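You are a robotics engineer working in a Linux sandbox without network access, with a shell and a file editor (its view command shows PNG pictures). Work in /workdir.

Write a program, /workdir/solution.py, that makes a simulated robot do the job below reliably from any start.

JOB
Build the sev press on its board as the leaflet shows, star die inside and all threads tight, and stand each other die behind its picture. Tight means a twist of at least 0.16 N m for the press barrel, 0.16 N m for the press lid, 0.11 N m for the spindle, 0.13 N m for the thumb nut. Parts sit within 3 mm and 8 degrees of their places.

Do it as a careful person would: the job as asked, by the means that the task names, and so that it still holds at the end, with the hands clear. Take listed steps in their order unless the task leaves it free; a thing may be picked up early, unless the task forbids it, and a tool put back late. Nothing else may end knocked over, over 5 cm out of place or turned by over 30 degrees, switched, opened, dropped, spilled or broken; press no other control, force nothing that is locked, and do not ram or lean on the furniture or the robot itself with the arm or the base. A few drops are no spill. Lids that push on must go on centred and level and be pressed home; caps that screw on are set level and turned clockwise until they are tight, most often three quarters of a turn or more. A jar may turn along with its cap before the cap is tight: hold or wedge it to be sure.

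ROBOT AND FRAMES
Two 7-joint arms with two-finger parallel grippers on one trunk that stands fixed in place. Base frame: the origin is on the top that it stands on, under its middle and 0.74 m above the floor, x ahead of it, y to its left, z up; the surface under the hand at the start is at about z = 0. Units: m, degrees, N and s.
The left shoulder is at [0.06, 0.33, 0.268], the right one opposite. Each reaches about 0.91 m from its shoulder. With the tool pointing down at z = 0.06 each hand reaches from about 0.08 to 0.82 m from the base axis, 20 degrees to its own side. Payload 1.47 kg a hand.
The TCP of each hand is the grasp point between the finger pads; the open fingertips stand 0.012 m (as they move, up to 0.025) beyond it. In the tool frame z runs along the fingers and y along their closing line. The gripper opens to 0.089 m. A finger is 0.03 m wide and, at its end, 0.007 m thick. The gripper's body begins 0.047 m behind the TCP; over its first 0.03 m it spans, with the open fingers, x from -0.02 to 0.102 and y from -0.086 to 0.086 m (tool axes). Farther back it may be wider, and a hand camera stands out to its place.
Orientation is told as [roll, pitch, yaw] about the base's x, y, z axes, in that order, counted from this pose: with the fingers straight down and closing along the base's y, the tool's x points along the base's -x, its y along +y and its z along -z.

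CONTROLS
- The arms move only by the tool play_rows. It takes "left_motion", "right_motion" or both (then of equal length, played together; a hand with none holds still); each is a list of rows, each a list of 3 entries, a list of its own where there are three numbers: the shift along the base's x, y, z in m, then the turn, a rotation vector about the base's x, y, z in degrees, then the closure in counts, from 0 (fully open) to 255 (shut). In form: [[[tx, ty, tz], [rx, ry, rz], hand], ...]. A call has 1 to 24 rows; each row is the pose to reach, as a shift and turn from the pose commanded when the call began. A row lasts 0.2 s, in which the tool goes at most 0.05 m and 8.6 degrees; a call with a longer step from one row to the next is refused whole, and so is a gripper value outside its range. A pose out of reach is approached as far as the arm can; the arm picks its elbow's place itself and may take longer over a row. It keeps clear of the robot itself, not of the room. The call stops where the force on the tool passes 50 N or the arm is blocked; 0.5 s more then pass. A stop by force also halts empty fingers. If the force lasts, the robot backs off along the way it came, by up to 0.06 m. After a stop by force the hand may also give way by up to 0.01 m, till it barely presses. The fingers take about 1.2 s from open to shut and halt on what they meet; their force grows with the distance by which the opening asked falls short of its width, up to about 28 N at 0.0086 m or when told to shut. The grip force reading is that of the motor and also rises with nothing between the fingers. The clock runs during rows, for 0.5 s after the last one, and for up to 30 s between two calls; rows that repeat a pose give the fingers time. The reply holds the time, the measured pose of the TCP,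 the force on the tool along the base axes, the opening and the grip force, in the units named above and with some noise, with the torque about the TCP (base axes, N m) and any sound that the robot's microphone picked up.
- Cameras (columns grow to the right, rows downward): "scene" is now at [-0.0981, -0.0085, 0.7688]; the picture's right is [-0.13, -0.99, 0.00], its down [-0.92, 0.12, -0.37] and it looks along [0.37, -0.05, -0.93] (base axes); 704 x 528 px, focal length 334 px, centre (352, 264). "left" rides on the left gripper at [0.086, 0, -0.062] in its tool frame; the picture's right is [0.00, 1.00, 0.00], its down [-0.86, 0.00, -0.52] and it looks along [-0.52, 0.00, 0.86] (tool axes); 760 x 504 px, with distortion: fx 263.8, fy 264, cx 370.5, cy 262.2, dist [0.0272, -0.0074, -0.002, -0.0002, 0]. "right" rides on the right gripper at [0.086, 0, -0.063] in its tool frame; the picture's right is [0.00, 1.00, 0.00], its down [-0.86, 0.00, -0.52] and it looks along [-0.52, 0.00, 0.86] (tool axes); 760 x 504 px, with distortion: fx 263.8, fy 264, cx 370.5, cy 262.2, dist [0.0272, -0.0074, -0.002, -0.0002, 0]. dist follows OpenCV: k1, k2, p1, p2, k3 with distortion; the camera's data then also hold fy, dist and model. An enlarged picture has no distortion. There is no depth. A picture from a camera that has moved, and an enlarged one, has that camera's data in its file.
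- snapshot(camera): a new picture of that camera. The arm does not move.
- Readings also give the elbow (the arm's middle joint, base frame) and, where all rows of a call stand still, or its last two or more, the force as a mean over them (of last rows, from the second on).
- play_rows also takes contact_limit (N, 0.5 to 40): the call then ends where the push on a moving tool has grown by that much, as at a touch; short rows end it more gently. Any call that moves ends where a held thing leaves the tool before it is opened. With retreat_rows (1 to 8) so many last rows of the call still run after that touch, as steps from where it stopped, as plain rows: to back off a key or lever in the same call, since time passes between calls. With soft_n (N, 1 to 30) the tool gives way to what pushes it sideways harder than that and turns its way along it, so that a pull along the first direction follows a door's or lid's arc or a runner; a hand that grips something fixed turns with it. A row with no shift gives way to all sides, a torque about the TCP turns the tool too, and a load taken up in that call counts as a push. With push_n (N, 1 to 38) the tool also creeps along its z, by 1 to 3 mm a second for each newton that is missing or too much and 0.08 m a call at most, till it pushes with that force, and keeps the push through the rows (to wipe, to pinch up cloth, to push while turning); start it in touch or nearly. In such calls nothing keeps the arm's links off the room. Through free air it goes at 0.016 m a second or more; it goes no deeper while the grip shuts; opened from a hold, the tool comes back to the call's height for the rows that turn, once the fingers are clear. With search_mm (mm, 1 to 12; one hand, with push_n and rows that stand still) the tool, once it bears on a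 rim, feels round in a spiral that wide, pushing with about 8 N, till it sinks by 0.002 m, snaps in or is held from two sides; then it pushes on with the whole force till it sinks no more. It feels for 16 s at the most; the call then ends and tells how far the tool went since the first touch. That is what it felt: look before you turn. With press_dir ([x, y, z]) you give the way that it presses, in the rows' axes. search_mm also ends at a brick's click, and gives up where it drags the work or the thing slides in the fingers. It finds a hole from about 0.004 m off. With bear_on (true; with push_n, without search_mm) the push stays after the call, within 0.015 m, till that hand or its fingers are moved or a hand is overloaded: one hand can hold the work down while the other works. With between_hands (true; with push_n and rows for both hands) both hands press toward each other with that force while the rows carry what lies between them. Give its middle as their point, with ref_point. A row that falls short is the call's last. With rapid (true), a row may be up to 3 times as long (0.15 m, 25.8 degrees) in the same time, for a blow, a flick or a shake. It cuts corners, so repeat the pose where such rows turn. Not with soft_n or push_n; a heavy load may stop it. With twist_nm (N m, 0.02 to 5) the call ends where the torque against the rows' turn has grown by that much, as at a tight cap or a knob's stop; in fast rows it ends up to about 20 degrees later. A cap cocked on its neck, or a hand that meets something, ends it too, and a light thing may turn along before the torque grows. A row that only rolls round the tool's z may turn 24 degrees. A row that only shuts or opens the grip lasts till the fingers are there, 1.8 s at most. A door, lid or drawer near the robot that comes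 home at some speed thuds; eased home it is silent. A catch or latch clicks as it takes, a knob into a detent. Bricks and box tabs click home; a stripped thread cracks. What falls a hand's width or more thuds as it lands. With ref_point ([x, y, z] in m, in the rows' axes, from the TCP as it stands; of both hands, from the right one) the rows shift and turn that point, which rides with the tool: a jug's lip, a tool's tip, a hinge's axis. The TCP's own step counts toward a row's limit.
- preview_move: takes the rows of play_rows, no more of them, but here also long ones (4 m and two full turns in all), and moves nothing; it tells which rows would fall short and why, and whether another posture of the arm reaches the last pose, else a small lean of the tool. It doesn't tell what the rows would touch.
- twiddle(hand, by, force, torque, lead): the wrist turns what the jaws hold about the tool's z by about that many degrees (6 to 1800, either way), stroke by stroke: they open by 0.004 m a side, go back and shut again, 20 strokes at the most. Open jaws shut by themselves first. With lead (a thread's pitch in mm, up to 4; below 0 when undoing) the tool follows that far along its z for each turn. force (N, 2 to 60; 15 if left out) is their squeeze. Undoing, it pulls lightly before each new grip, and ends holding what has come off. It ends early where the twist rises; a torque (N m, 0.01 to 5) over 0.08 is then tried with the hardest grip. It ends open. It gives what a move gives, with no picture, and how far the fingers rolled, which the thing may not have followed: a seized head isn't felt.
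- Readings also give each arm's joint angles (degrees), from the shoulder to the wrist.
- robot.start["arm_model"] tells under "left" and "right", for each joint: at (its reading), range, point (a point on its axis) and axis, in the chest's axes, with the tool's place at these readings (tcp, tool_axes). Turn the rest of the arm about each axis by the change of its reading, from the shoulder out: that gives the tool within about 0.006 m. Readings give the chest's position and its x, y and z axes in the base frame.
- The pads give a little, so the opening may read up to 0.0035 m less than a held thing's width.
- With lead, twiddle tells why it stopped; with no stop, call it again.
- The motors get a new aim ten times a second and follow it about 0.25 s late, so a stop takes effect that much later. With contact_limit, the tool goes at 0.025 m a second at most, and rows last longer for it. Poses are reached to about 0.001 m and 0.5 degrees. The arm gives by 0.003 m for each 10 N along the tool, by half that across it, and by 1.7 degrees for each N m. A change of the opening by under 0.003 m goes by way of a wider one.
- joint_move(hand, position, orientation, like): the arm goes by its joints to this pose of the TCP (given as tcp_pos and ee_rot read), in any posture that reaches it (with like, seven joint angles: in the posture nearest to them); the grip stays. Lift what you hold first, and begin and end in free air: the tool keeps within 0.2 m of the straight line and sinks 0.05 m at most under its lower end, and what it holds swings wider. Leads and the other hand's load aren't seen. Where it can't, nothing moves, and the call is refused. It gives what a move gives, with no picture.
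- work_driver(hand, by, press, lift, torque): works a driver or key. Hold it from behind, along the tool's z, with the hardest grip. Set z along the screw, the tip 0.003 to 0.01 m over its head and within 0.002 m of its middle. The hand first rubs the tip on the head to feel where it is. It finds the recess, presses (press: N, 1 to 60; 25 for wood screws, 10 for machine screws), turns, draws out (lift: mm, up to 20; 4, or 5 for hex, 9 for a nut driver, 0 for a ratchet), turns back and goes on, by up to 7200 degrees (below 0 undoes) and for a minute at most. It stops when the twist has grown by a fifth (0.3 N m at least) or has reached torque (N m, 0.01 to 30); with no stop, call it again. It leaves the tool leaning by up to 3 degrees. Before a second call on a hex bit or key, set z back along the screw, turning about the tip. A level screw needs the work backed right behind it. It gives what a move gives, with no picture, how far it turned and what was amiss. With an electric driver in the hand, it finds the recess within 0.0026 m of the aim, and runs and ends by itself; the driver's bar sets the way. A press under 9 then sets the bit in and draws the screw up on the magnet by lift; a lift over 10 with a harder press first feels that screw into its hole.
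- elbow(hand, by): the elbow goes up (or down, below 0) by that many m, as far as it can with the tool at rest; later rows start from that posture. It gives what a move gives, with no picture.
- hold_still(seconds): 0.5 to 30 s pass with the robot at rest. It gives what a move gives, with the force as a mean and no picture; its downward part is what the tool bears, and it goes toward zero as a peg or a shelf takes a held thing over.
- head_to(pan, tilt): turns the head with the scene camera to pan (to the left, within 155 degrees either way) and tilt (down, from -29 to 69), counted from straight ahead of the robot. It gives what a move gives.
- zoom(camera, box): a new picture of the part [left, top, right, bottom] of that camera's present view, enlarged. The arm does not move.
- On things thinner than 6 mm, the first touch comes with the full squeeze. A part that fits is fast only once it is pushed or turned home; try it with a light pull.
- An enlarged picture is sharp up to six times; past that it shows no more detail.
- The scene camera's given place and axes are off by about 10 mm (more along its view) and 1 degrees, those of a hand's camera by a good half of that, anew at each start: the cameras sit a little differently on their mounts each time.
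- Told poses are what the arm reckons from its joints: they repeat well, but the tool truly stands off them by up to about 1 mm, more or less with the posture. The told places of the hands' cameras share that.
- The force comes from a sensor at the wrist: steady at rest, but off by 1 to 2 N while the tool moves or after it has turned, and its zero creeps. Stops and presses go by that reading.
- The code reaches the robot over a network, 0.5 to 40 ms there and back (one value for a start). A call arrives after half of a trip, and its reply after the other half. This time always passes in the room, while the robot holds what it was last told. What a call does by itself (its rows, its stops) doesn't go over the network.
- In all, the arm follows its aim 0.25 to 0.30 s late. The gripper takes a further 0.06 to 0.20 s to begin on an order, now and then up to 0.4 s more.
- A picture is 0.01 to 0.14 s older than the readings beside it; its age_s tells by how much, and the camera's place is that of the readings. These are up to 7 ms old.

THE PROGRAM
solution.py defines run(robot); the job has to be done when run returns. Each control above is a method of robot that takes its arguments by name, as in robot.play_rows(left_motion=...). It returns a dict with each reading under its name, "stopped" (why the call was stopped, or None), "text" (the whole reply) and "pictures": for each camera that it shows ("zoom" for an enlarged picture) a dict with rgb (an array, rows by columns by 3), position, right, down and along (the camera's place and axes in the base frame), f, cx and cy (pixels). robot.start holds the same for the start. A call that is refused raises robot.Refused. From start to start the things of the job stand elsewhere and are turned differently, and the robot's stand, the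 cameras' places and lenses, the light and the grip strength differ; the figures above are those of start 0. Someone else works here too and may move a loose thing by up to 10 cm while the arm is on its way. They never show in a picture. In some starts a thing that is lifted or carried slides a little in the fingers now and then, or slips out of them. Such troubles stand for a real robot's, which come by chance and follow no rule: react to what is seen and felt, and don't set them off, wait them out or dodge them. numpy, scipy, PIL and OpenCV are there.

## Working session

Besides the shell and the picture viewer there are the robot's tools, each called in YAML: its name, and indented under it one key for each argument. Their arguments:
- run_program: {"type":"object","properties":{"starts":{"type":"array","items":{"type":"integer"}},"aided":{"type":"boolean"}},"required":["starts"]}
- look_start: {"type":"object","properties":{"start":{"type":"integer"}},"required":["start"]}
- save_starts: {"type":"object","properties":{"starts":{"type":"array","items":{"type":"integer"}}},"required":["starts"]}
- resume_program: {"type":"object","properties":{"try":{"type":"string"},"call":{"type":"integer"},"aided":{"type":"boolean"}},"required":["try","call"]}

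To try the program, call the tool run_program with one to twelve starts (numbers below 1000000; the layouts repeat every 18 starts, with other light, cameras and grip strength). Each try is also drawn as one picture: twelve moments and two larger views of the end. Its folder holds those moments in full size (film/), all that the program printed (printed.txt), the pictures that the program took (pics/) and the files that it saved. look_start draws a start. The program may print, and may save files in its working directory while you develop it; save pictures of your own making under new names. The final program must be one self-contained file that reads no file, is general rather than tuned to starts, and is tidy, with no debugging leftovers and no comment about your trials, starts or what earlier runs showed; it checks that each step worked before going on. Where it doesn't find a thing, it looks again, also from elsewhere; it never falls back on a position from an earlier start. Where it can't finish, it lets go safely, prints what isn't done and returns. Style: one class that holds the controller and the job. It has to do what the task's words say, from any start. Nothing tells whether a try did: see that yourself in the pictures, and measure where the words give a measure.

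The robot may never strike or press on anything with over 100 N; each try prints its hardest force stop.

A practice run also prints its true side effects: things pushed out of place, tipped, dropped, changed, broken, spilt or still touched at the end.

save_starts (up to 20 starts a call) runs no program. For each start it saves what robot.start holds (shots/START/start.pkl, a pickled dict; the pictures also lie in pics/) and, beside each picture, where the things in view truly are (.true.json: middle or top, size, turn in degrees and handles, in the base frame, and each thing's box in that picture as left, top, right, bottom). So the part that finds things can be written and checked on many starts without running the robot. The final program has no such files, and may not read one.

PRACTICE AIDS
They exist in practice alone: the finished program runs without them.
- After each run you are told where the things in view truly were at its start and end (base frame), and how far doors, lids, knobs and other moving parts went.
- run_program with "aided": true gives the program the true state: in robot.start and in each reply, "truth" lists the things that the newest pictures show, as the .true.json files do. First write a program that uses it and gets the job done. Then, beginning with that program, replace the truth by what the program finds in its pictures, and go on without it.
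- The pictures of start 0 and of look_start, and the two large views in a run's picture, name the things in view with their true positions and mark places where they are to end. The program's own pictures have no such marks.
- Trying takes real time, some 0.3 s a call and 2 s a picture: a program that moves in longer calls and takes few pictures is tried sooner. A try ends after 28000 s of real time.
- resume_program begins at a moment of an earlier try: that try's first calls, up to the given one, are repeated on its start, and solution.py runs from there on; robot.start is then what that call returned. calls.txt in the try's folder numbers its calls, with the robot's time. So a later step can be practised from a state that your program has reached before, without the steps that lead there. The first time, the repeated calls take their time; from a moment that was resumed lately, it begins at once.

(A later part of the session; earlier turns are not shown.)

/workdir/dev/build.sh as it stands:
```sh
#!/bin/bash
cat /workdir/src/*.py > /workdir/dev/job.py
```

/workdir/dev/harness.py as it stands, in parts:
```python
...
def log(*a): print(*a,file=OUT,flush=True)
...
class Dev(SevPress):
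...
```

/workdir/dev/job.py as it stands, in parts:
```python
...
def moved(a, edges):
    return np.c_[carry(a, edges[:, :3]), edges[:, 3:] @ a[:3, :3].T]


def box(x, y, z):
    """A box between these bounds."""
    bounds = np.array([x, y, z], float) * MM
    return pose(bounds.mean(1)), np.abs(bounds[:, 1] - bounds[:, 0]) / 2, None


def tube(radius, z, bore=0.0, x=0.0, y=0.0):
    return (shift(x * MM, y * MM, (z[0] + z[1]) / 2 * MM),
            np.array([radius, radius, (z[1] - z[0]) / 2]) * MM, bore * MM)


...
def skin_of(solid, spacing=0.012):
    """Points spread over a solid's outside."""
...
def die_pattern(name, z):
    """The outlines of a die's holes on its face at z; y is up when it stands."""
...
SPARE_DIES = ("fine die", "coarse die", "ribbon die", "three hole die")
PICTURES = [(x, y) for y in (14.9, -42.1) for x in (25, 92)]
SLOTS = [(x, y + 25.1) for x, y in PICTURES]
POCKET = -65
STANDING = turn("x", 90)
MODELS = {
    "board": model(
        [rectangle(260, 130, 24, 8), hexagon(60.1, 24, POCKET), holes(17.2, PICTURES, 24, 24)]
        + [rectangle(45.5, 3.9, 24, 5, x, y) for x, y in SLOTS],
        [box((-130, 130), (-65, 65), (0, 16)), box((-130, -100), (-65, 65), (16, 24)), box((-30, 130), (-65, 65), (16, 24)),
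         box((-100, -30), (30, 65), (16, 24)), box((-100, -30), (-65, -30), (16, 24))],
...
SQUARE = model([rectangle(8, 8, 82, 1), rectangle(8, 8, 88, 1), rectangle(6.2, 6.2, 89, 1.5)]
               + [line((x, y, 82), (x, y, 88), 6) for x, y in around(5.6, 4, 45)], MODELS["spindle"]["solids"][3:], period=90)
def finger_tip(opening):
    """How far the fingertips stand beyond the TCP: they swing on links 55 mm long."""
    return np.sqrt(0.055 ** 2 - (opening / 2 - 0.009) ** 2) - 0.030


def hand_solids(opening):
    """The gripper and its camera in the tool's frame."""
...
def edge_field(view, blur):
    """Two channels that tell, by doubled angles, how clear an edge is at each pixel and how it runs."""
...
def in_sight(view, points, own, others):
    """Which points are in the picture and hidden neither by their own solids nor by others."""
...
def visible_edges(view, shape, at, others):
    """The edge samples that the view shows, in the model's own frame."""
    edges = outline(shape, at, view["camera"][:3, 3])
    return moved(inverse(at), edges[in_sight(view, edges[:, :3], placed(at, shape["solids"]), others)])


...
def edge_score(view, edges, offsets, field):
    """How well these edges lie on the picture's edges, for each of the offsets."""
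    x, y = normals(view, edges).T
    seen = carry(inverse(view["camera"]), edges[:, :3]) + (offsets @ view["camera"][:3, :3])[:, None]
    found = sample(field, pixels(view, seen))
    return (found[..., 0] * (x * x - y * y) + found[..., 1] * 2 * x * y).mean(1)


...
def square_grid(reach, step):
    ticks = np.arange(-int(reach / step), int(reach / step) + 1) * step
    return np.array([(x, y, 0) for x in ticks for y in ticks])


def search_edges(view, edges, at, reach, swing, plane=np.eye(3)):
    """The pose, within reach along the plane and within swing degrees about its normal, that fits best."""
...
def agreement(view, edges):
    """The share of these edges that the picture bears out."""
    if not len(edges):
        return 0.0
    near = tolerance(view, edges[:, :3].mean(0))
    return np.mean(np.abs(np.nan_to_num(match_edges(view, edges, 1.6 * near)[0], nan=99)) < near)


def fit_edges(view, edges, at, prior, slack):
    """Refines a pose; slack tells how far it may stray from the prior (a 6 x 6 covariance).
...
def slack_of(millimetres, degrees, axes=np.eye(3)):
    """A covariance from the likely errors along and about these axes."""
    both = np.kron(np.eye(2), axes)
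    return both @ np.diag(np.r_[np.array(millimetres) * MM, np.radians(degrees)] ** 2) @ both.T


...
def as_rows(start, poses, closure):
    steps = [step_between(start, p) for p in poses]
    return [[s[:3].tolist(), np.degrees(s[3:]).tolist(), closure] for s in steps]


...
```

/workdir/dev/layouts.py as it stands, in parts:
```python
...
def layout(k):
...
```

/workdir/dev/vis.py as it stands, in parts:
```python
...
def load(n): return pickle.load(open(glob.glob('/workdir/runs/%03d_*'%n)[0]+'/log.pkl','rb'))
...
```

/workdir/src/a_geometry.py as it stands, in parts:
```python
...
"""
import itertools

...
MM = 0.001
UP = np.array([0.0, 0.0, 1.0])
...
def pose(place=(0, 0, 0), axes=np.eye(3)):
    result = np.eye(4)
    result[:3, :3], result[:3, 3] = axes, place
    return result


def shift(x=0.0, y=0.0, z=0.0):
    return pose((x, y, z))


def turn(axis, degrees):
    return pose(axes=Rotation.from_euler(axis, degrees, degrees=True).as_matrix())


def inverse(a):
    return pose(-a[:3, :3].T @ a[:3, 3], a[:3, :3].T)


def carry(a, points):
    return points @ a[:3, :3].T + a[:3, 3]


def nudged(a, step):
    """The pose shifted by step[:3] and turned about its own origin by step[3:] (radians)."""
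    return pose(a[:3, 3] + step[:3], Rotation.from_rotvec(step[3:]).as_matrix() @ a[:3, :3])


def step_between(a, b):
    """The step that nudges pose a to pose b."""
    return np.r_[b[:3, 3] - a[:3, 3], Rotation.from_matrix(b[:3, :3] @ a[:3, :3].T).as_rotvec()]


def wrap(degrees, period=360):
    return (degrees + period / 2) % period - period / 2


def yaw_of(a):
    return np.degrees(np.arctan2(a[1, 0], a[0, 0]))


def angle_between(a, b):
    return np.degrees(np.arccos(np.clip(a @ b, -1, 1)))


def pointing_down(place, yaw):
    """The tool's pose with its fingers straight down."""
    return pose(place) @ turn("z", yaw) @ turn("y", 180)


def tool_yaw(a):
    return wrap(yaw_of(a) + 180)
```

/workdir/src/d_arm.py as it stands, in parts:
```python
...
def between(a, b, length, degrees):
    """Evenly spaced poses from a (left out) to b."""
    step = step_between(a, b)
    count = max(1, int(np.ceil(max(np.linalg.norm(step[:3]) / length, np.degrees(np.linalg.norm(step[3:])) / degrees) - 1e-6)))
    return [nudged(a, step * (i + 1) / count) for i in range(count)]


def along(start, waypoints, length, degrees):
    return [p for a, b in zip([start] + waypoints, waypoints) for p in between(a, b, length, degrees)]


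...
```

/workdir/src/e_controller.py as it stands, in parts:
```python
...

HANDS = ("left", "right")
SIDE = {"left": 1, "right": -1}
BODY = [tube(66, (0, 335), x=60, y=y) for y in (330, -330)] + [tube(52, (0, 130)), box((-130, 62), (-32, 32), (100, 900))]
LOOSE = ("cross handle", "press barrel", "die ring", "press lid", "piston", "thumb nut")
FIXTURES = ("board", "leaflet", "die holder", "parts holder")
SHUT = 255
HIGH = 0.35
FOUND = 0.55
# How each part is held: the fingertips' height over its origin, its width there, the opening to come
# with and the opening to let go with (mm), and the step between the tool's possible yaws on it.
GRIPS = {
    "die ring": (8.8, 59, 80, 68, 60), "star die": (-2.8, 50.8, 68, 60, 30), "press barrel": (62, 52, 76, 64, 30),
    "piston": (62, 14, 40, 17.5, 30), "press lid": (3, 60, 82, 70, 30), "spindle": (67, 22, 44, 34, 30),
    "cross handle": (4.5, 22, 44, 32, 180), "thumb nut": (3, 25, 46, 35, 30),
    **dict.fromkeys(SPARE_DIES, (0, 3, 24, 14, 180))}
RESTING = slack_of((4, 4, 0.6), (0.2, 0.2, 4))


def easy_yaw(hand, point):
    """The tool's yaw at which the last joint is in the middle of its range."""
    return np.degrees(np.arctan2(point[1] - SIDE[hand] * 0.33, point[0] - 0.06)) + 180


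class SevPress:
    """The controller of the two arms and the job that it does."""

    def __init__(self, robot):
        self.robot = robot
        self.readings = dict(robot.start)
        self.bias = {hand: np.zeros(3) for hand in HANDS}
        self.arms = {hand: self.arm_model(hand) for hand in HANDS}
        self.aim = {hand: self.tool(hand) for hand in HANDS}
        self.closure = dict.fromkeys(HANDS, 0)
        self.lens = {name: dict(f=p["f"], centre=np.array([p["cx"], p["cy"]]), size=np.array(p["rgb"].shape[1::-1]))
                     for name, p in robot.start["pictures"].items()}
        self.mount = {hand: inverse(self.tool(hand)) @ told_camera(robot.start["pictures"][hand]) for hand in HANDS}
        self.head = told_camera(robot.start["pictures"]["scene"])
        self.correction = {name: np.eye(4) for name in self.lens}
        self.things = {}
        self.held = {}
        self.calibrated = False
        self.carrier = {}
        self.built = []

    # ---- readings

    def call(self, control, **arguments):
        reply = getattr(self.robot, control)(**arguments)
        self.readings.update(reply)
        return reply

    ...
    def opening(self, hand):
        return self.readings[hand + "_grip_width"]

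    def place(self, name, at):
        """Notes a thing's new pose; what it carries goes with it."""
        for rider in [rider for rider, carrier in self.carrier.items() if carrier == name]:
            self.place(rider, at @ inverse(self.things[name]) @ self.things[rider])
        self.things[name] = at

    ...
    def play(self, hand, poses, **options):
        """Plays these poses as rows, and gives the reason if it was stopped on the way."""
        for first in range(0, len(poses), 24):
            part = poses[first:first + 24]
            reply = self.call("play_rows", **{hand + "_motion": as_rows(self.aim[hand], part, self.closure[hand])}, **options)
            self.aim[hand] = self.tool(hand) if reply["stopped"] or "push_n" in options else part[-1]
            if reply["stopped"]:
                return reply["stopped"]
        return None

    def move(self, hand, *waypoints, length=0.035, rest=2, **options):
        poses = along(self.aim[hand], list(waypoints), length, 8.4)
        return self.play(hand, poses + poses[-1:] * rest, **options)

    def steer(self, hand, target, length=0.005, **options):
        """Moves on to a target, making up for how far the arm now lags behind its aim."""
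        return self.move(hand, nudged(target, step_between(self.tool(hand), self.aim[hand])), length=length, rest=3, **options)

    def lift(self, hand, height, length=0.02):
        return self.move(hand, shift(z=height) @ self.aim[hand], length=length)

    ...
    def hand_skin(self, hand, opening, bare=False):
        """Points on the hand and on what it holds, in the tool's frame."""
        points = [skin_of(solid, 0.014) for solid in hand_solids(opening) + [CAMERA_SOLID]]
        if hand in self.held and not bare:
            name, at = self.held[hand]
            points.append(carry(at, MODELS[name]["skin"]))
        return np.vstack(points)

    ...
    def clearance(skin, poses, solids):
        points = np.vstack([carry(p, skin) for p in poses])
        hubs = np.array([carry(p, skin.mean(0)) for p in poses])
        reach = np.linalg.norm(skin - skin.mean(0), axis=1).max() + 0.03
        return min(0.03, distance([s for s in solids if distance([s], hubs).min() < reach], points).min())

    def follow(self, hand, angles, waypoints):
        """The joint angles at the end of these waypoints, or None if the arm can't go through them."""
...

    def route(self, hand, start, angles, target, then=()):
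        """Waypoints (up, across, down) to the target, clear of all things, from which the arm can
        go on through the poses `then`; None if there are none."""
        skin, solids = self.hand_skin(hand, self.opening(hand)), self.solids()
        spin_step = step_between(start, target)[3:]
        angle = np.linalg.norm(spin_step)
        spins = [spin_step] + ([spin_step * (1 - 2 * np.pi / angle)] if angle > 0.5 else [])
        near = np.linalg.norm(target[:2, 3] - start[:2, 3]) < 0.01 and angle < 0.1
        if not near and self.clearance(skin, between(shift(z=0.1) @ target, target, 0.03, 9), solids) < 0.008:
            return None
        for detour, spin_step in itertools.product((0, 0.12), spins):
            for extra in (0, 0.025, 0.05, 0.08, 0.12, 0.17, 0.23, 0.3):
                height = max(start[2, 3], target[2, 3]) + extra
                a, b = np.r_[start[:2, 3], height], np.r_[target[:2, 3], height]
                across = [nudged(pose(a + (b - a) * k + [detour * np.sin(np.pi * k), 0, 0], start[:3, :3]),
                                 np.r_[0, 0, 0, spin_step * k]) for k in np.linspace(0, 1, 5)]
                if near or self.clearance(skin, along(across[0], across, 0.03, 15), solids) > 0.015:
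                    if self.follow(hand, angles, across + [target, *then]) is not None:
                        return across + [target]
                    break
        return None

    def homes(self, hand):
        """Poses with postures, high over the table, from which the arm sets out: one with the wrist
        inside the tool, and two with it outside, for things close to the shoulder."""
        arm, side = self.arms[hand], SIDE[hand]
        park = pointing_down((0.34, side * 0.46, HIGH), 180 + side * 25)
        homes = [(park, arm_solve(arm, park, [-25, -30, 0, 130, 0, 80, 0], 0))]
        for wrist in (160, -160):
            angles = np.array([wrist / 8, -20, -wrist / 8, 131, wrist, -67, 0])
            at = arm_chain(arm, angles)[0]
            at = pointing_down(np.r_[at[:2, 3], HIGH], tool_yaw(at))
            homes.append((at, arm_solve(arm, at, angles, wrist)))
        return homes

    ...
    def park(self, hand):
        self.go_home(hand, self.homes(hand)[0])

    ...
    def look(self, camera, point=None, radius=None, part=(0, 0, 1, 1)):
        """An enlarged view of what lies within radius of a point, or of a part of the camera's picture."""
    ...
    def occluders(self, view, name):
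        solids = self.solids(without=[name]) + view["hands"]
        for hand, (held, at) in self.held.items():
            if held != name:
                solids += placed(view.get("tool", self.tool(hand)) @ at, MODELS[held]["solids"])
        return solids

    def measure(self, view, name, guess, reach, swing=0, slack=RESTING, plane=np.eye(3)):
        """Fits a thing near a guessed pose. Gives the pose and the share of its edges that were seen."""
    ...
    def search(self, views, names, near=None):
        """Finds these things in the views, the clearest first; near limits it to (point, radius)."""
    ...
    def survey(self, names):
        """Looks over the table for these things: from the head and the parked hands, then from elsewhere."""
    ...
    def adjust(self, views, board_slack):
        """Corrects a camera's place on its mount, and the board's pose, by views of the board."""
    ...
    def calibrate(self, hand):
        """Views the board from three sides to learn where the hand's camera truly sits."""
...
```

```bash
cd /workdir
python3 - <<'EOF'
import re
p='src/e_controller.py';s=open(p).read()
a=s.index('HANDS = (');b=s.index('def easy_yaw')
s=s[:a]+'''HANDS = ("left", "right")
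SIDE = {"left": 1, "right": -1}
BODY = ([tube(radius, z, x=60, y=y) for y in (330, -330) for radius, z in ((45, (0, 335)), (66, (0, 25)))]
        + [tube(52, (0, 130)), box((-130, 62), (-32, 32), (100, 900))])
LOOSE = ("cross handle", "press barrel", "die ring", "press lid", "piston", "thumb nut")
FIXTURES = ("board", "leaflet", "die holder", "parts holder")
PRESS = ("die ring", "star die", "press barrel", "piston", "press lid", "spindle", "cross handle", "thumb nut")
SHUT = 255
HIGH = 0.35
FOUND = 0.55
RESTING = slack_of((4, 4, 0.6), (0.03, 0.03, 4))

# How a part is held: the fingertips' height over its origin, its width there, the opening to come
# with and the opening to let go with (mm), and the step between the tool's possible yaws on it.
Grip = collections.namedtuple("Grip", "tips width coming leaving step")
GRIPS = {
    "die ring": Grip(8.8, 59, 80, 68, 60), "star die": Grip(-2.8, 50.8, 68, 60, 30),
    "press barrel": Grip(62, 52, 76, 64, 30), "piston": Grip(62, 14, 40, 17.5, 30),
    "press lid": Grip(3, 60, 82, 70, 30), "spindle": Grip(67, 22, 44, 34, 30),
    "cross handle": Grip(4.5, 22, 44, 32, 180), "thumb nut": Grip(6.5, 25, 46, 35, 30),
    **dict.fromkeys(SPARE_DIES, Grip(0, 3, 20, 14, 180))}

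# Where a part goes: its mate, its seat's height on that, how far over the seat it begins to enter
# and how far over it the hand sets it (mm), and the step between its possible yaws there.
Seat = collections.namedtuple("Seat", "mate height entry rest step")
SEATS = {
    "die ring": Seat("board", 16, 8, 0, 60), "star die": Seat("die ring", 4.5, 18.5, 18, 30),
    "press barrel": Seat("die ring", 6, 14, 6.2, 30), "piston": Seat("press barrel", 0, 95, 18, 30),
    "press lid": Seat("press barrel", 83, 12, 6, 30), "spindle": Seat("press lid", -8, 36, 16.3, 90),
    "cross handle": Seat("spindle", 78, 18, 0, 90), "thumb nut": Seat("spindle", 90, 10, 6.3, 30),
    **dict.fromkeys(SPARE_DIES, Seat("board", 35.3, 14.5, 0, 180))}

# A thread's pitch (mm), the twist that counts as tight and the twist to aim for (N m).
Thread = collections.namedtuple("Thread", "pitch tight goal")
THREADS = {"press barrel": Thread(2, 0.16, 0.23), "press lid": Thread(2, 0.16, 0.22),
           "spindle": Thread(4, 0.11, 0.17), "thumb nut": Thread(1, 0.13, 0.18)}


def from_shoulder(hand, point):
    return (point - [0.06, SIDE[hand] * 0.33, 0]) * [1, 1, 0]


'''+s[b:]
s=s.replace('''    return np.degrees(np.arctan2(point[1] - SIDE[hand] * 0.33, point[0] - 0.06)) + 180
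''','''    x, y, _ = from_shoulder(hand, point)
    return np.degrees(np.arctan2(y, x)) + 180


def clear_of_shoulder(hand, point):
    """The point, moved outward if it is too close to the shoulder for the hand to pass its height."""
    out = from_shoulder(hand, point)
    return point + out * max(0, 0.21 / np.linalg.norm(out) - 1)
''')
s=s.replace('''        self.carrier = {}
        self.built = []
''','''        self.carrier = {}
        self.slots = {}
        self.built = []
''')
s=s.replace('''            if reply["stopped"]:
                return reply["stopped"]
        return None
''','''            if hand in self.held and not self.grips(hand, self.held[hand][0]):
                raise LookupError(f"the {self.held[hand][0]} slipped out of the fingers")
            if reply["stopped"]:
                return reply["stopped"]
        return None
''')
s=s.replace('''    def place(self, name, at):''','''    def grips(self, hand, name):
        """Whether the fingers stand as they do on this part, or have been opened."""
        width = GRIPS[name].width * MM
        return self.closure[hand] < SHUT or abs(self.opening(hand) - width) < min(0.005, 0.6 * width)

    def place(self, name, at):''')
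a=s.index('    def route(');b=s.index('    def homes(')
s=s[:a]+'''    def route(self, hand, start, angles, target, then):
        """Waypoints (up, across, down) to the target, clear of all things, from which the arm can
        go on through the poses `then`; None if there are none."""
        skin, solids = self.hand_skin(hand, self.opening(hand)), self.solids()
        spin_step = step_between(start, target)[3:]
        angle = np.linalg.norm(spin_step)
        if np.linalg.norm(target[:2, 3] - start[:2, 3]) < 0.01 and angle < 0.1:
            return [target] if self.follow(hand, angles, [target, *then]) is not None else None
        spins = [spin_step] + ([spin_step * (1 - 2 * np.pi / angle)] if abs(spin_step[2]) > max(0.5, 0.8 * angle) else [])
        for detour, spin_step in itertools.product((0, 0.12), spins):
            for extra in (0, 0.025, 0.05, 0.08, 0.12, 0.17, 0.23, 0.3):
                height = max(start[2, 3], target[2, 3]) + extra
                a, b = (np.r_[p[:2, 3], height] for p in (start, target))
                before, after = [], [target]
                if height > 0.2:
                    a, b = clear_of_shoulder(hand, a), clear_of_shoulder(hand, b)
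                    before = [pose(np.r_[p[:2], max(0.2, start[2, 3])], start[:3, :3]) for p in (start[:, 3], a)]
                    after = [pose(np.r_[p[:2], max(0.2, target[2, 3])], target[:3, :3]) for p in (b, target[:, 3])] + after
                across = [nudged(pose(a + (b - a) * k + [detour * np.sin(np.pi * k), 0, 0], start[:3, :3]),
                                 np.r_[0, 0, 0, spin_step * k]) for k in np.linspace(0, 1, 5)]
                if self.clearance(skin, along(across[-1], after, 0.03, 15), solids) < 0.008:
                    return None
                if self.clearance(skin, along(across[0], across, 0.03, 15), solids) > 0.015:
                    if self.follow(hand, angles, before + across + after + list(then)) is not None:
                        return before + across + after
                    break
        return None

'''+s[b:]
open(p,'w').write(s)
p='src/d_arm.py';s=open(p).read()
s=s.replace('''    return [p for a, b in zip([start] + waypoints, waypoints) for p in between(a, b, length, degrees)]''','''    legs = [(a, b) for a, b in zip([start] + waypoints, waypoints) if not np.allclose(a, b)]
    return [p for a, b in legs for p in between(a, b, length, degrees)] or [start]''')
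open(p,'w').write(s)
p='src/a_geometry.py';s=open(p).read()
s=s.replace('import itertools','import collections\nimport itertools')
open(p,'w').write(s)
EOF
cat > src/f_job.py <<'EOF'

    def tell_patterns(self, view, spots, scale):
        """The name of the die whose pattern shows at each of these poses, or None if that is unclear."""
        scores = np.zeros((len(spots), len(SPARE_DIES)))
        for (i, at), (j, name) in itertools.product(enumerate(spots), enumerate(SPARE_DIES)):
            edges = moved(at, die_pattern(name, 0) * [scale, scale, 1, 1, 1, 1])
            edges = edges[in_sight(view, edges[:, :3], [], view["hands"]) & (edges[:, 2] > 0.02)]
            if len(edges):
                scores[i, j] = edge_score(view, edges, square_grid(0.0015, 0.0003) @ at[:3, :3].T, edge_field(view, 0.8)).max()
        orders = sorted(itertools.permutations(range(len(spots))), key=lambda order: -scores[range(len(spots)), order].sum())
        best, second = (scores[range(len(spots)), order] for order in orders[:2])
        self.scores = scores
        return [SPARE_DIES[j] for j in orders[0]] if best.min() > 0.15 and best.sum() > second.sum() + 0.2 else None

    def views_of(self, name, yaws, height, back):
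        """Takes a hand to one side of a thing after another, and gives the hand each time that it has measured it there."""
        yaws = list(yaws)
        for _ in range(4):
            at = self.things[name]
            choices = [(hand, pointing_down(np.r_[at[:2, 3], height], yaw_of(at) + yaw) @ shift(x=back), yaw)
                       for hand in HANDS for yaw in yaws]
            choices.sort(key=lambda choice: self.strain(*choice[:2]))
            number = self.travel([(hand, target, []) for hand, target, _ in choices])
            if number is None:
                break
            hand, _, yaw = choices[number]
            if self.locate(hand, name, 0.012):
                yaws.remove(yaw)
                yield hand
            else:
                self.find_again(hand, name)

    def read_board(self):
        """Learns from the pictures on the board which slot is for which die."""
        for hand in self.views_of("board", range(0, 360, 90), 0.19, 0):
            spots = [self.things["board"] @ shift(x * MM, y * MM, 0.024) for x, y in PICTURES]
            names = self.tell_patterns(self.look(hand, np.mean(spots, 0)[:3, 3], 0.06), spots, 0.675)
            if names:
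                self.slots = dict(zip(names, SLOTS))
                return
        raise RuntimeError("can't read the pictures on the board")

    def read_dies(self):
        """Learns which die stands where in the die holder."""
        for hand in self.views_of("die holder", (90, 270, 65, 115, 245, 295), 0.16, 0.1):
            spots = [self.things["die holder"] @ shift(y=y, z=0.0294) @ STANDING for y in (-0.09, -0.03, 0.03, 0.09)]
            view = self.look_at(hand, "die holder", self.things["die holder"], -0.02)
            face = np.sign(carry(inverse(spots[0]), view["camera"][:3, 3])[2]) * 1.5 * MM
            names = self.tell_patterns(view, [at @ shift(z=face) for at in spots], 1)
            if names:
                self.things.update(zip(names, spots))
                self.carrier.update(dict.fromkeys(names, "die holder"))
                return
        raise RuntimeError("can't tell the dies apart")

    def prepare(self):
        self.call("head_to", pan=0, tilt=62)
        self.head = self.look("scene")["told"]
        self.survey(["board", "leaflet"])
        for hand in HANDS:
            self.calibrate(hand)
        self.park("right")
        self.adjust([self.look("scene", self.things["board"][:3, 3], 0.14)], slack_of([0.1] * 3, [0.02] * 3))
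        self.calibrated = True
        self.locate("scene", "leaflet", 0.03)
        self.survey(FIXTURES[2:] + LOOSE)
        for name, at in (("star die", shift(y=-0.04, z=0.0255)), ("spindle", shift(y=0.04, z=0.012))):
            self.things[name], self.carrier[name] = self.things["parts holder"] @ at, "parts holder"
        self.read_board()
        self.read_dies()

    # ---- taking

    def look_at(self, camera, name, at, margin=0.012):
        return self.look(camera, carry(at, MODELS[name]["middle"]), MODELS[name]["radius"] + margin)

    def locate(self, camera, name, reach):
        """Measures a thing that stands. Tells whether it was there."""
        guess = self.things[name]
        view = self.look_at(camera, name, guess, reach + 0.004)
        at, share = self.measure(view, name, guess, reach, 6 if MODELS[name]["period"] else 0)
        if share > FOUND:
            self.place(name, at)
        return share > FOUND

    def find_again(self, hand, name):
        """Looks for a thing that isn't where it was: first close by, then all over the table."""
        riders = {rider: self.things.pop(rider) for rider in self.riders(name)}
        last = self.things.pop(name)
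        self.carrier.pop(name, None)
        self.search([self.look(hand, last[:3, 3], 0.13)], [name], (last[:3, 3], 0.13))
        if name not in self.things:
            self.survey([name])
        if MODELS[name]["period"] == 180 and abs(wrap(yaw_of(self.things[name]) - yaw_of(last))) > 90:
            self.things[name] = self.things[name] @ turn("z", 180)
        self.things.update({rider: self.things[name] @ inverse(last) @ at for rider, at in riders.items()})

    def riders(self, name):
        direct = [rider for rider, carrier in self.carrier.items() if carrier == name]
        return direct + [further for rider in direct for further in self.riders(rider)]

    def grasps(self, name, lean):
        at, grip = self.things[name], GRIPS[name]
        tips = at[:3, 3] + (grip.tips + 6 * np.sin(np.radians(lean))) * MM * UP
        return [pointing_down(tips, yaw_of(at) + yaw) @ turn("y", lean) @ shift(z=-finger_tip(grip.width * MM))
                for yaw in range(0, 360, grip.step)]

    @staticmethod
    def strain(hand, tool, wish=0):
        """How far a pose is from the arm's easiest ones."""
        off = wrap(tool_yaw(tool) - easy_yaw(hand, tool[:3, 3]) - wish)
        return abs(off) / 90 + 8 * abs(np.linalg.norm(from_shoulder(hand, tool[:3, 3])) - 0.4)

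    def ranked(self, name, choices, opening, wish=0):
        """The (hand, pose, cost) choices at which the hand has room, as (hand, pose), the best first."""
        costs, solids = [], self.solids(without=[name, "board", "die holder", "parts holder", *set(PRESS) & set(self.built)])
        for hand, tool, cost in choices:
            room = self.clearance(self.hand_skin(hand, opening * MM, bare=True), [tool, shift(z=0.03) @ tool], solids)
            if room > 0.003:
                costs.append((cost + self.strain(hand, tool, wish) + 150 * max(0, 0.018 - room), hand, tool))
        return [choice[1:] for choice in sorted(costs, key=lambda choice: choice[0])]

    def headroom(self, name, tool):
        """How far the hand has to rise from a grasp to be over the part."""
        fingers = np.vstack([skin_of(solid) for solid in hand_solids(GRIPS[name].coming * MM)])
        return carry(self.things[name], MODELS[name]["skin"])[:, 2].max() - carry(tool, fingers)[:, 2].min()

    def hover(self, name):
        """Takes a hand over a part. Gives the hand and the part's pose in its fingers to be."""
        for leans in [(0,), (60, 66)] if name in SPARE_DIES else [(0,)]:
            choices = [(hand, tool, lean / 10) for hand in HANDS for lean in leans for tool in self.grasps(name, lean)]
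            choices = self.ranked(name, choices, GRIPS[name].coming)
            for hand in HANDS:
                if self.opening(hand) > GRIPS[name].coming * MM + 0.01 and choices and hand == choices[0][0]:
                    self.grip(hand, GRIPS[name].coming * MM)
            number = self.travel([(hand, shift(z=max(self.headroom(name, tool) + 0.03, 0.14 - tool[2, 3])) @ tool, [tool])
                                  for hand, tool in choices])
            if number is not None:
                hand, tool = choices[number]
                return hand, inverse(tool) @ self.things[name]
        raise RuntimeError(f"can't reach the {name}")

    def take(self, name):
        """Measures a part from above, grips it and lifts it. Gives the hand."""
        marker = self.carrier[name] if name in SPARE_DIES else name
        for _ in range(4):
            hand, within = self.hover(name)
            self.grip(hand, GRIPS[name].coming * MM)
            top = self.headroom(name, self.things[name] @ inverse(within))
            if self.locate(hand, marker, 0.012):
                self.move(hand, shift(z=top + 0.008) @ self.things[name] @ inverse(within), length=0.02, rest=3)
                if self.locate(hand, marker, 0.004):
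                    break
                self.lift(hand, 0.06)
            self.find_again(hand, marker)
        else:
            raise RuntimeError(f"can't measure the {name}")
        self.steer(hand, shift(z=top + 0.003) @ self.things[name] @ inverse(within))
        if self.steer(hand, self.things[name] @ inverse(within), contact_limit=6):
            if (self.tool(hand) @ within - self.things[name])[2, 3] > 0.0015:
                raise LookupError(f"the fingers met something at the {name}")
        self.grip(hand, 0)
        if not self.grips(hand, name):
            raise LookupError(f"the fingers missed the {name}")
        if name in SPARE_DIES:
            within[[0, 2], 3] = (inverse(self.tool(hand)) @ self.things[name])[[0, 2], 3]
        else:
            view = self.look_at(hand, name, self.things[name])
            at, share = self.measure(view, name, self.things[name], 0.002, 0, slack_of((2, 2, 0.2), (0.2, 0.2, 2)))
            within = inverse(view["tool"]) @ (at if share > FOUND else self.things[name])
        self.held[hand] = name, within
        self.origin = self.things.pop(name)
        self.carrier.pop(name, None)
        self.lift(hand, 0.045 if name == "spindle" else 0.03, length=0.01)
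        self.check_hold(hand)
        return hand

    def check_hold(self, hand):
        """Measures the part in the fingers anew, for it may have slid."""
        name, within = self.held[hand]
        view = self.look_at(hand, name, self.tool(hand) @ within)
        if name in SPARE_DIES:
            return None
        axes, guess = view["tool"][:3, :3], view["tool"] @ within
        before = agreement(view, moved(guess, visible_edges(view, MODELS[name], guess, self.occluders(view, name))))
        at, share = self.measure(view, name, guess, 0.008, 3, slack_of((2, 0.5, 2), (0.4, 2, 0.5), axes), axes[:, [2, 0, 1]])
        if share > max(FOUND, before + 0.1):
            self.held[hand] = name, inverse(view["tool"]) @ at
        return [before, share, np.round(step_between(within, inverse(view["tool"]) @ at) * [1000, 1000, 1000, 57, 57, 57], 1)]

    # ---- putting

    def seats(self, name):
        """The poses that a part may take on its mate, in the mate's frame, each with a cost."""
        seat, along_board = SEATS[name], yaw_of(self.things["board"]) - yaw_of(self.things[SEATS[name].mate])
        yaws = np.arange(0, 360, seat.step)
        if name in SPARE_DIES:
            x, y = self.slots[name]
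            spins = {"ribbon die": (0,), "three hole die": (0,)}.get(name, (0, -60, 60))
            seats = [shift(x * MM, y * MM, seat.height * MM) @ turn("z", yaw) @ STANDING @ turn("z", spin)
                     for yaw in yaws for spin in spins]
            return [(at, 3 * np.linalg.norm(step_between(self.things["board"] @ at, self.origin)[3:])) for at in seats]
        if name == "spindle":
            yaws = yaws + along_board + SPINDLE_LEAD
        costs = [abs(wrap(yaw - along_board, 180)) / 10 if name == "cross handle" else 0 for yaw in yaws]
        place = shift(x=POCKET * MM if name == "die ring" else 0, z=seat.height * MM)
        return [(place @ turn("z", yaw), cost) for yaw, cost in zip(yaws, costs)]

    def bring(self, hand):
        """Carries what the hand holds over its seat. Gives the seat in its mate's frame."""
        name, within = self.held[hand]
        mate, _, entry, _, _ = SEATS[name]
        for _ in range(3):
            choices = [(hand, self.things[mate] @ at @ inverse(within), cost) for at, cost in self.seats(name)]
            choices = self.ranked(name, choices, GRIPS[name].leaving, 60 * (name in THREADS))
            number = self.travel([(hand, shift(z=(entry + 25) * MM) @ tool, [tool]) for hand, tool in choices])
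            if number is None:
                raise RuntimeError(f"can't reach the place of the {name}")
            seat = inverse(self.things[mate]) @ choices[number][1] @ within
            if self.locate(hand, "board", 0.008):
                return seat
            self.find_again(hand, "board")
        raise RuntimeError("can't measure the board")

    def over(self, hand, seat, height):
        """The tool's pose at which the held part is so many mm over its seat."""
        name, within = self.held[hand]
        return shift(z=height * MM) @ self.things[SEATS[name].mate] @ seat @ inverse(within)

    def height(self, hand, seat):
        return (self.tool(hand) - self.over(hand, seat, 0))[2, 3] / MM

    def insert(self, hand, seat):
        """Lines the held part up with its seat and lowers it in; where it stays on the rim, feels for the way in."""
        name = self.held[hand][0]
        mate, _, entry, rest, _ = SEATS[name]
        dropped_in = name in ("star die", "piston")
        enough = rest + (4 if dropped_in else 6 if name in SPARE_DIES else 1.8)
        for _ in range(3):
            for height in (12, 3):
                self.check_hold(hand)
                if mate != "board" or height < 12:
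                    self.locate(hand, "board" if name == "cross handle" else mate, 0.002)
                self.steer(hand, self.over(hand, seat, entry + height), contact_limit=8)
            self.steer(hand, self.over(hand, seat, rest - (0 if dropped_in else 2)), length=0.002, contact_limit=4)
            for feel in (True, False):
                if self.height(hand, seat) > enough and name != "piston":
                    self.check_hold(hand)
                if self.height(hand, seat) <= enough:
                    return
                if feel and not dropped_in:
                    self.play(hand, [self.aim[hand]] * 3, push_n=6, search_mm=2.5, press_dir=[0, 0, -1])
            self.move(hand, self.over(hand, seat, entry + 15), length=0.005)
        raise RuntimeError(f"the {name} doesn't go in")

    def twist(self, hand):
        """The twist about the tool's axis that resists a clockwise turn."""
        return self.readings[hand + "_ft_torque"][2]

    def screw(self, hand, seat):
        """Runs the part that the hand has set on its thread down to its seat, and tightens it."""
        name, thread = self.held[hand][0], THREADS[self.held[hand][0]]
        left = SEATS[name].rest / thread.pitch * 360 + 300
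        self.things[name] = self.things[SEATS[name].mate] @ seat
        del self.held[hand]
        while left > 10:
            reply = self.call("twiddle", hand=hand, by=min(left, 1800), force=20, torque=0.08, lead=thread.pitch)
            self.aim[hand] = self.tool(hand)
            left -= 1800
            if reply["stopped"]:
                break
        self.grip(hand, GRIPS[name].leaving * MM)
        self.verify(hand, name)
        self.steer(hand, pose(self.grasps(name, 0)[0][:3, 3], self.aim[hand][:3, :3]), contact_limit=6)
        zero = self.twist(hand)
        self.grip(hand, 0)
        if thread.tight > 0.15:
            self.move(hand, shift(z=-0.001) @ self.aim[hand])
        twists = []
        while len(twists) < 20 and max(twists, default=0) < thread.goal:
            self.play(hand, [self.aim[hand] @ turn("z", 2.5)] * 3)
            twists.append(self.twist(hand) - zero)
            if len(twists) > 6 and max(twists[-4:]) <= max(twists[:-4]) and max(twists) > thread.tight:
                break
        if max(twists) < thread.tight:
            raise RuntimeError(f"the {name} doesn't get tight")
        return np.round(twists, 2).tolist().__repr__()

    def verify(self, hand, name):
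        """Checks that a part sits where it was meant to."""
        seat = self.things[name]
        view = self.look_at(hand, name, seat)
        outward = np.cross(UP, view["camera"][:3, 0])
        plane = np.c_[view["camera"][:3, 0] * [1, 1, 0], UP, outward]
        at, share = self.measure(view, name, seat, 0.003, 0, slack_of((0.7, 0.7, 3), (1, 1, 3)), plane)
        return [share, np.round(step_between(seat, at) * [1000, 1000, 1000, 57, 57, 57], 1)]

    def read_square(self, hand):
        """Measures how the square on the spindle is turned."""
        at = self.things["spindle"]
        view = self.look(hand, at[:3, 3] + 0.088 * UP, 0.014)
        best = []
        for yaw in range(0, 90, 10):
            edges = visible_edges(view, SQUARE, at @ turn("z", yaw), view["hands"])
            fit, share = fit_edges(view, edges, search_edges(view, edges, at @ turn("z", yaw), 0.001, 5), at @ turn("z", yaw), RESTING)
            best.append((edge_score(view, moved(fit, edges), np.zeros((1, 3)), edge_field(view, 1.5))[0], yaw_of(fit), share))
        self.things["spindle"] = pose(at[:3, 3]) @ turn("z", max(best)[1])
        return repr(np.round(sorted(best)[::-1][:5], 2).tolist())

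    def fit(self, name):
        hand = self.take(name)
        seat = self.bring(hand)
        self.insert(hand, seat)
        if name in THREADS:
            self.screw(hand, seat)
        else:
            self.things[name] = self.things[SEATS[name].mate] @ seat
            del self.held[hand]
        self.carrier[name] = SEATS[name].mate
        self.grip(hand, GRIPS[name].leaving * MM)
        self.lift(hand, 0.045, length=0.01)
        self.locate(hand, "board", 0.005)
        self.verify(hand, name)
        if name == "spindle":
            self.locate(hand, name, 0.002)
            self.read_square(hand)
        self.built.append(name)

    def build(self):
        self.prepare()
        dies = sorted(SPARE_DIES, key=lambda die: min(np.linalg.norm(from_shoulder(hand, self.things[die][:3, 3])) for hand in HANDS))
        for name in dies + list(PRESS):
            self.fit(name)
        for hand in HANDS:
            self.park(hand)
EOF
sed -i 's/^SHUT = 255/SPINDLE_LEAD = 36\nSHUT = 255/' src/e_controller.py
dev/build.sh
cat > dev/plan.py <<'EOF'
import sys;sys.path.insert(0,'/workdir/dev')
from layouts import *
class R:
    Refused=KeyError
    def __init__(s,k): s.start=pickle.load(open(f'/workdir/shots/{k}/start.pkl','rb'))
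class Off(SevPress):
    def grip(s,h,o): s.readings[h+'_grip_width']=o
    def travel(s,options):
        for home in (0,1,2):
            for n,(h,t,then) in enumerate(options):
                st,an=s.homes(h)[home]
                w=s.route(h,st,an,t,then)
                if w is not None: s.info=(home,n,h,np.round(s.follow(h,an,w+list(then))).astype(int).tolist(),'lean%.0f'%angle_between(-t[:3,2],UP));return n
for k in map(int,sys.argv[1:]) if sys.argv[1:] else range(18):
    s=Off(R(k));s.things=layout(k)
    for n in list(SPARE_DIES)+list(PRESS):
        if n not in s.things: continue
        r=min(np.linalg.norm(from_shoulder(h,s.things[n][:3,3])) for h in HANDS)
        if r>0.2 and s.things[n][0,3]>0.15: continue
        t=time.time()
        for h in HANDS: s.readings[h+'_grip_width']=0.088
        try: s.hover(n);print(k,n,'r%.0f'%(r*1000),s.info,'%.1fs'%(time.time()-t))
        except RuntimeError as e: print(k,n,'r%.0f'%(r*1000),e,'%.1fs'%(time.time()-t))
EOF
python3 dev/plan.py
```

```text
0 coarse die r123 (0, 0, 'left', [21, 82, 71, 123, 19, -49, -89], 'lean60') 1.2s
0 three hole die r182 (1, 2, 'right', [64, -9, -52, 157, 165, -29, -64], 'lean0') 0.9s
0 press lid r149 (0, 2, 'right', [-34, -46, 121, 115, 53, 51, 29], 'lean0') 1.2s
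0 cross handle r257 (0, 0, 'right', [-23, -51, 103, 134, 67, 56, 16], 'lean0') 0.1s
1 press barrel r135 (0, 0, 'right', [34, 43, 57, 103, -42, 58, 25], 'lean0') 0.2s
2 coarse die r183 (0, 0, 'left', [35, 56, 54, 87, -49, 63, 34], 'lean0') 0.2s
2 piston r143 (0, 0, 'right', [32, 43, 59, 105, -43, 58, 24], 'lean0') 0.2s
3 coarse die r122 (0, 0, 'left', [-54, -52, 131, 112, 157, 37, -126], 'lean60') 1.4s
3 three hole die r182 (1, 1, 'right', [67, -12, -58, 158, 160, -30, -68], 'lean0') 0.8s
3 star die r186 (0, 2, 'right', [-3, -87, -79, 179, -79, 87, -162], 'lean0') 0.5s
3 press barrel r250 (0, 0, 'right', [-28, -18, 109, 136, 26, 41, -16], 'lean0') 0.2s
3 press lid r185 (0, 0, 'right', [36, 53, 50, 93, -47, 57, 13], 'lean0') 0.2s
4 thumb nut r144 can't reach the thumb nut 0.1s
5 die ring r199 (0, 0, 'right', [-47, -35, 127, 123, 43, 43, -16], 'lean0') 0.2s
5 press barrel r316 can't reach the press barrel 0.1s
6 coarse die r175 (0, 0, 'left', [32, 46, 53, 101, -44, 56, 15], 'lean0') 0.1s
6 star die r138 (1, 7, 'right', [64, -21, -47, 168, 149, -30, -67], 'lean0') 3.4s
6 press barrel r152 (0, 0, 'right', [32, 43, 56, 103, -42, 58, 33], 'lean0') 0.2s
6 press lid r175 (1, 9, 'left', [51, -11, -82, 161, 152, -24, -18], 'lean0') 5.1s
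6 thumb nut r135 can't reach the thumb nut 0.1s
7 coarse die r173 (0, 0, 'left', [36, 52, 52, 91, -46, 61, 12], 'lean0') 0.1s
7 star die r185 (1, 8, 'right', [69, -17, -72, 159, 147, -31, -65], 'lean0') 3.5s
8 die ring r145 (0, 0, 'right', [45, 37, 41, 112, -34, 44, -55], 'lean0') 0.2s
9 star die r178 (1, 12, 'right', [65, -8, -55, 158, 166, -27, -64], 'lean0') 3.9s
9 piston r194 (0, 0, 'right', [27, 40, 56, 105, -40, 57, 18], 'lean0') 0.2s
10 coarse die r127 (0, 0, 'left', [42, 58, 55, 83, -50, 65, 12], 'lean0') 0.2s
10 three hole die r184 (1, 2, 'right', [62, -7, -46, 156, 169, -29, -61], 'lean0') 0.8s
10 piston r259 (0, 0, 'left', [-24, -11, 106, 139, 17, 39, 0], 'lean0') 0.3s
11 star die r176 (0, 0, 'left', [45, 51, 41, 85, -37, 58, -81], 'lean0') 0.2s
12 press lid r166 (0, 0, 'right', [33, 45, 52, 110, -47, 49, 17], 'lean0') 0.2s
13 coarse die r149 (1, 2, 'right', [58, -15, -35, 164, 163, -29, -48], 'lean0') 0.8s
13 die ring r149 (0, 0, 'right', [34, 47, 53, 106, -48, 52, 15], 'lean0') 0.2s
14 coarse die r162 (0, 0, 'left', [31, 43, 56, 109, -45, 53, 16], 'lean0') 0.2s
15 thumb nut r198 (0, 0, 'right', [29, 40, 52, 115, -44, 47, 35], 'lean0') 0.2s
16 press barrel r168 (0, 0, 'right', [-49, -38, 121, 111, 40, 55, -15], 'lean0') 0.2s
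17 coarse die r183 (0, 0, 'left', [29, 43, 55, 108, -44, 53, 21], 'lean0') 0.1s
17 die ring r212 (0, 3, 'left', [79, -29, 42, 178, 40, 30, -149], 'lean0') 1.2s
17 press lid r139 (0, 0, 'right', [39, 53, 51, 95, -48, 57, 5], 'lean0') 0.2s
17 thumb nut r175 (1, 5, 'left', [77, -10, -73, 160, 157, -25, -72], 'lean0') 4.2s
```

```bash
cd /workdir; python3 - <<'EOF'
import cv2,glob,numpy as np
print(glob.glob('runs/013_start15/film/*')[:20])
a=cv2.imread('shots/5/pics/000_scene.png');a=cv2.resize(a[200:480,200:520],None,fx=2,fy=2,interpolation=cv2.INTER_CUBIC)
f=sorted(glob.glob('runs/013_start15/film/*'))[3];b=cv2.imread(f);b=cv2.resize(b,(int(b.shape[1]*560/b.shape[0]),560))
cv2.imwrite('pics/o.png',np.hstack([a,b]))
EOF
```

```text
['runs/013_start15/film/05_155s.png', 'runs/013_start15/film/06_197s.png', 'runs/013_start15/film/02_57s.png', 'runs/013_start15/film/00_0s.png', 'runs/013_start15/film/07_235s.png', 'runs/013_start15/film/11_568s.png', 'runs/013_start15/film/08_277s.png', 'runs/013_start15/film/03_82s.png', 'runs/013_start15/film/10_454s.png', 'runs/013_start15/film/04_109s.png', 'runs/013_start15/film/01_33s.png', 'runs/013_start15/film/09_325s.png']
```

View /workdir/pics/o.png

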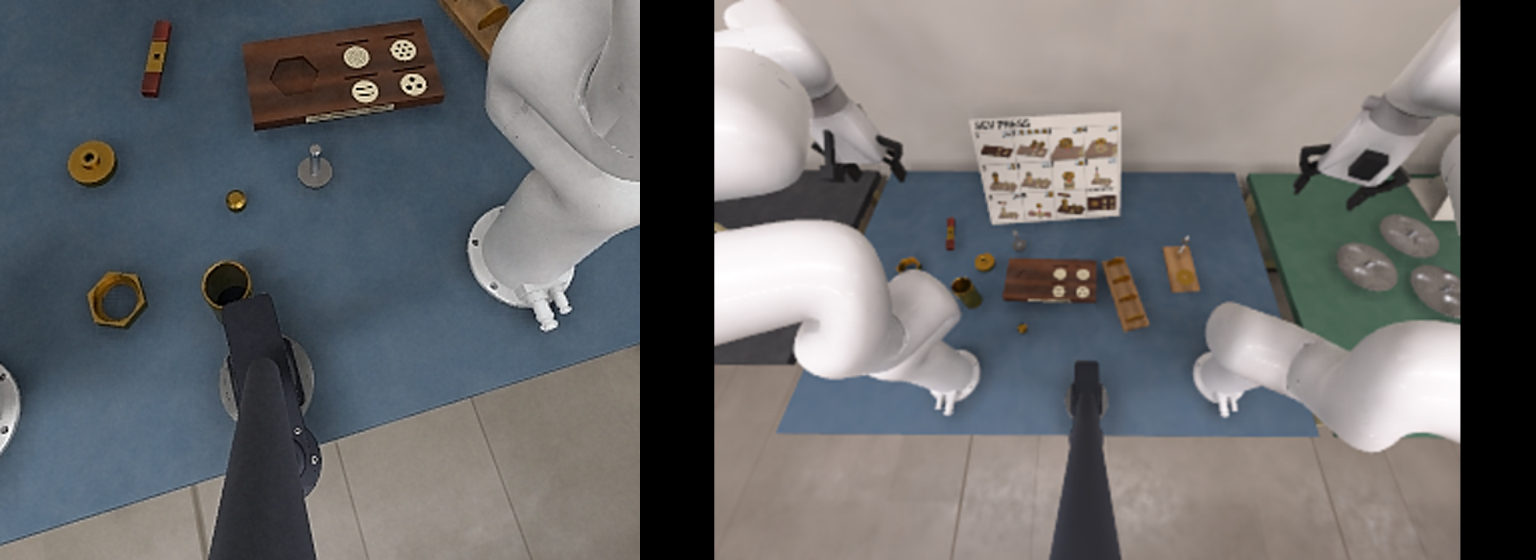

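```bash
cd /workdir; cat > solution.py <<'EOF'
import sys; sys.path.insert(0,'/workdir/dev')
from harness import *
@guarded
def run(robot):
    s=Dev(robot)
    for h in HANDS: s.park(h)
    def pv(h,way,op):
        c=int(255*(1-op/89.3))
        poses=along(s.aim[h],way,0.3,90)
        t=robot.preview_move(**{h+'_motion':as_rows(s.aim[h],poses,c)})['text']
        return 'Y' if 'every row' in t else 'o' if 'another posture' in t else 'j' if 'joint' in t else '.'
    XS=np.arange(60,170,10);log(XS)
    h='left'
    for yaw in (180,150,120,90):
      for z in (0.08,0.15,0.25):
        row=''
        for x in XS:
            tool=pointing_down([x*MM,0.016,z],yaw)
            row+=pv(h,[pose([0.3,0.05,0.3],tool[:3,:3]),pose([0.3,0.016,z],tool[:3,:3]),tool],76)
        log('yaw',yaw,'z',z,row)
    RS=np.arange(130,230,10);log(RS)
    for az in (0,45,90):
      for off in (0,45,-45,90,-90):
        row=''
        for r in RS:
            d=np.array([np.cos(np.radians(az)),np.sin(np.radians(az)),0])
            p=np.array([0.06,-0.33,0.06])+d*r*MM; tool=pointing_down(p,180+az+off)
            row+=pv(h,[pose([0.3,0.0,0.3],tool[:3,:3]),pose([0.3,0.0,0.15],tool[:3,:3]),shift(z=0.09)@tool,tool],60)
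        log('far az',az,'off',off,row)
    t=pointing_down([0.12,0.17,0.25],-90)@turn('y',-50)
    s.move(h,pose([0.3,0.2,0.3],t[:3,:3]),t)
    s.look(h)
EOF
```

```text
(no output)
```

run_program:
  starts: [5]
  aided: true

```text
start 5: the program ran to its end; ended at 16 s after 290 calls; force stops 0; side effects: none; picture: runs/018_start5/film.png
truly, at the start (base frame, m): press board middle [0.365, -0.197, 0.012], turned -96.0 degrees; die ring middle [0.137, 0.146, 0.01], turned -53.0 degrees; fine die middle [0.383, -0.43, 0.029], turned -77.0 degrees; coarse die middle [0.266, -0.456, 0.029], turned -77.0 degrees; ribbon die middle [0.442, -0.416, 0.029], turned -77.0 degrees; three hole die middle [0.325, -0.443, 0.029], turned -77.0 degrees; star die middle [0.435, -0.569, 0.026], turned -91.0 degrees; piston middle [0.233, -0.121, 0.037], turned -57.0 degrees; cross handle middle [0.464, 0.046, 0.008], turned 161.0 degrees; press barrel middle [0.097, 0.016, 0.048], turned -48.0 degrees; press lid middle [0.323, 0.153, 0.014], turned 74.0 degrees; spindle middle [0.515, -0.57, 0.062], turned -91.0 degrees; thumb nut middle [0.22, -0.014, 0.01], turned 161.0 degrees; sev press leaflet middle [0.646, -0.267, 0.133], turned -96.0 degrees; die holder middle [0.354, -0.436, 0.009], turned -77.0 degrees; parts holder middle [0.475, -0.57, 0.02], turned -91.0 degrees
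truly, at the end (base frame, m): press board middle [0.365, -0.197, 0.012], turned -96.0 degrees; die ring middle [0.137, 0.146, 0.01], turned -53.0 degrees; fine die middle [0.383, -0.43, 0.029], turned -77.0 degrees; coarse die middle [0.266, -0.456, 0.029], turned -77.0 degrees; ribbon die middle [0.442, -0.416, 0.029], turned -77.0 degrees; three hole die middle [0.325, -0.443, 0.029], turned -77.0 degrees; star die middle [0.435, -0.569, 0.026], turned -91.0 degrees; piston middle [0.233, -0.121, 0.037], turned -57.0 degrees; cross handle middle [0.464, 0.046, 0.008], turned 161.0 degrees; press barrel middle [0.097, 0.016, 0.048], turned -48.0 degrees; press lid middle [0.323, 0.153, 0.014], turned 74.0 degrees; spindle middle [0.515, -0.57, 0.062], turned -91.0 degrees; thumb nut middle [0.22, -0.014, 0.01], turned 161.0 degrees; die holder middle [0.354, -0.436, 0.009], turned -77.0 degrees; parts holder middle [0.475, -0.57, 0.02], turned -91.0 degrees; sev press leaflet middle [0.646, -0.267, 0.133], turned -96.0 degrees
```

```bash
cd /workdir; cut -c1-200 runs/018_start5/out.txt; ls runs/018_start5/pics
```

```text
  #2 t0.8 play_ l1  p[386.2, -63.7, 349.4] r[0.0, 0.0, 0.0] F[0.1, -0.1, 0.1] Tz-0.01 w88.8/0.0 q[45, 7, 6, 89, -1, 84, -129]
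  #3 t4.1 joint l  p[340.2, 459.9, 350.0] r[0.0, 0.0, -154.9] F[-1.9, -2.7, 2.8] Tz-0.09 w88.8/0.1 q[-24, -33, -1, 127, 0, 86, 1]
  #5 t5.0 play_ r2  p[185.6, -709.8, 349.8] r[0.0, -0.1, -0.2] F[0.2, 0.3, -0.7] Tz0.0 w88.8/0.1 q[-70, -15, -1, 113, 0, 82, 109]
  #6 t7.9 joint r  p[340.0, -459.7, 350.0] r[-0.1, -0.2, 155.0] F[0.0, -0.2, -0.2] Tz0.06 w88.8/0.0 q[-26, -33, 0, 126, 0, 86, 0]
[ 60  70  80  90 100 110 120 130 140 150 160]
yaw 180 z 0.08 YYYYYYYYYYY
yaw 180 z 0.15 YYYYYYYYYYY
yaw 180 z 0.25 YYYYYYYYYYY
yaw 150 z 0.08 .YYYYYYYYYY
yaw 150 z 0.15 YYYYYYYYYYY
yaw 150 z 0.25 YYYYYYYYYYY
yaw 120 z 0.08 ...YYYYYYYY
yaw 120 z 0.15 YYYYYYYYYYY
yaw 120 z 0.25 YYYYYYYYYYY
yaw 90 z 0.08 ...YYYYYYYY
yaw 90 z 0.15 .YYYYYYYYYY
yaw 90 z 0.25 YYYYYYYYYYY
[130 140 150 160 170 180 190 200 210 220]
far az 0 off 0 .YYYYYYYYY
far az 0 off 45 YYYYYYYYYY
far az 0 off -45 oYYYYYYYYY
far az 0 off 90 ...YYYYYYY
far az 0 off -90 ...YYYYYYY
far az 45 off 0 ....ooYYYY
far az 45 off 45 ....oYYYYY
far az 45 off -45 ....ooYYYY
far az 45 off 90 ....oooooY
far az 45 off -90 ....ooYYYY
far az 90 off 0 ......YYYY
far az 90 off 45 .....ooooo
far az 90 off -45 ......YYYY
far az 90 off 90 ......oooo
far az 90 off -90 ......oYYY
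  #7 t16.4 play_ l18  p[160.4, 176.9, 260.9] r[0.3, -49.9, -90.1] F[-0.6, -1.1, 1.8] Tz0.01 w88.8/0.1 q[20, -108, -29, 180, 17, 88, 117] left hand out of reach, approached as far as the arm can: row 1
real 73
000_left.json
000_left.png
000_right.json
000_right.png
000_scene.json
000_scene.png
293_zoom.json
293_zoom.png
```

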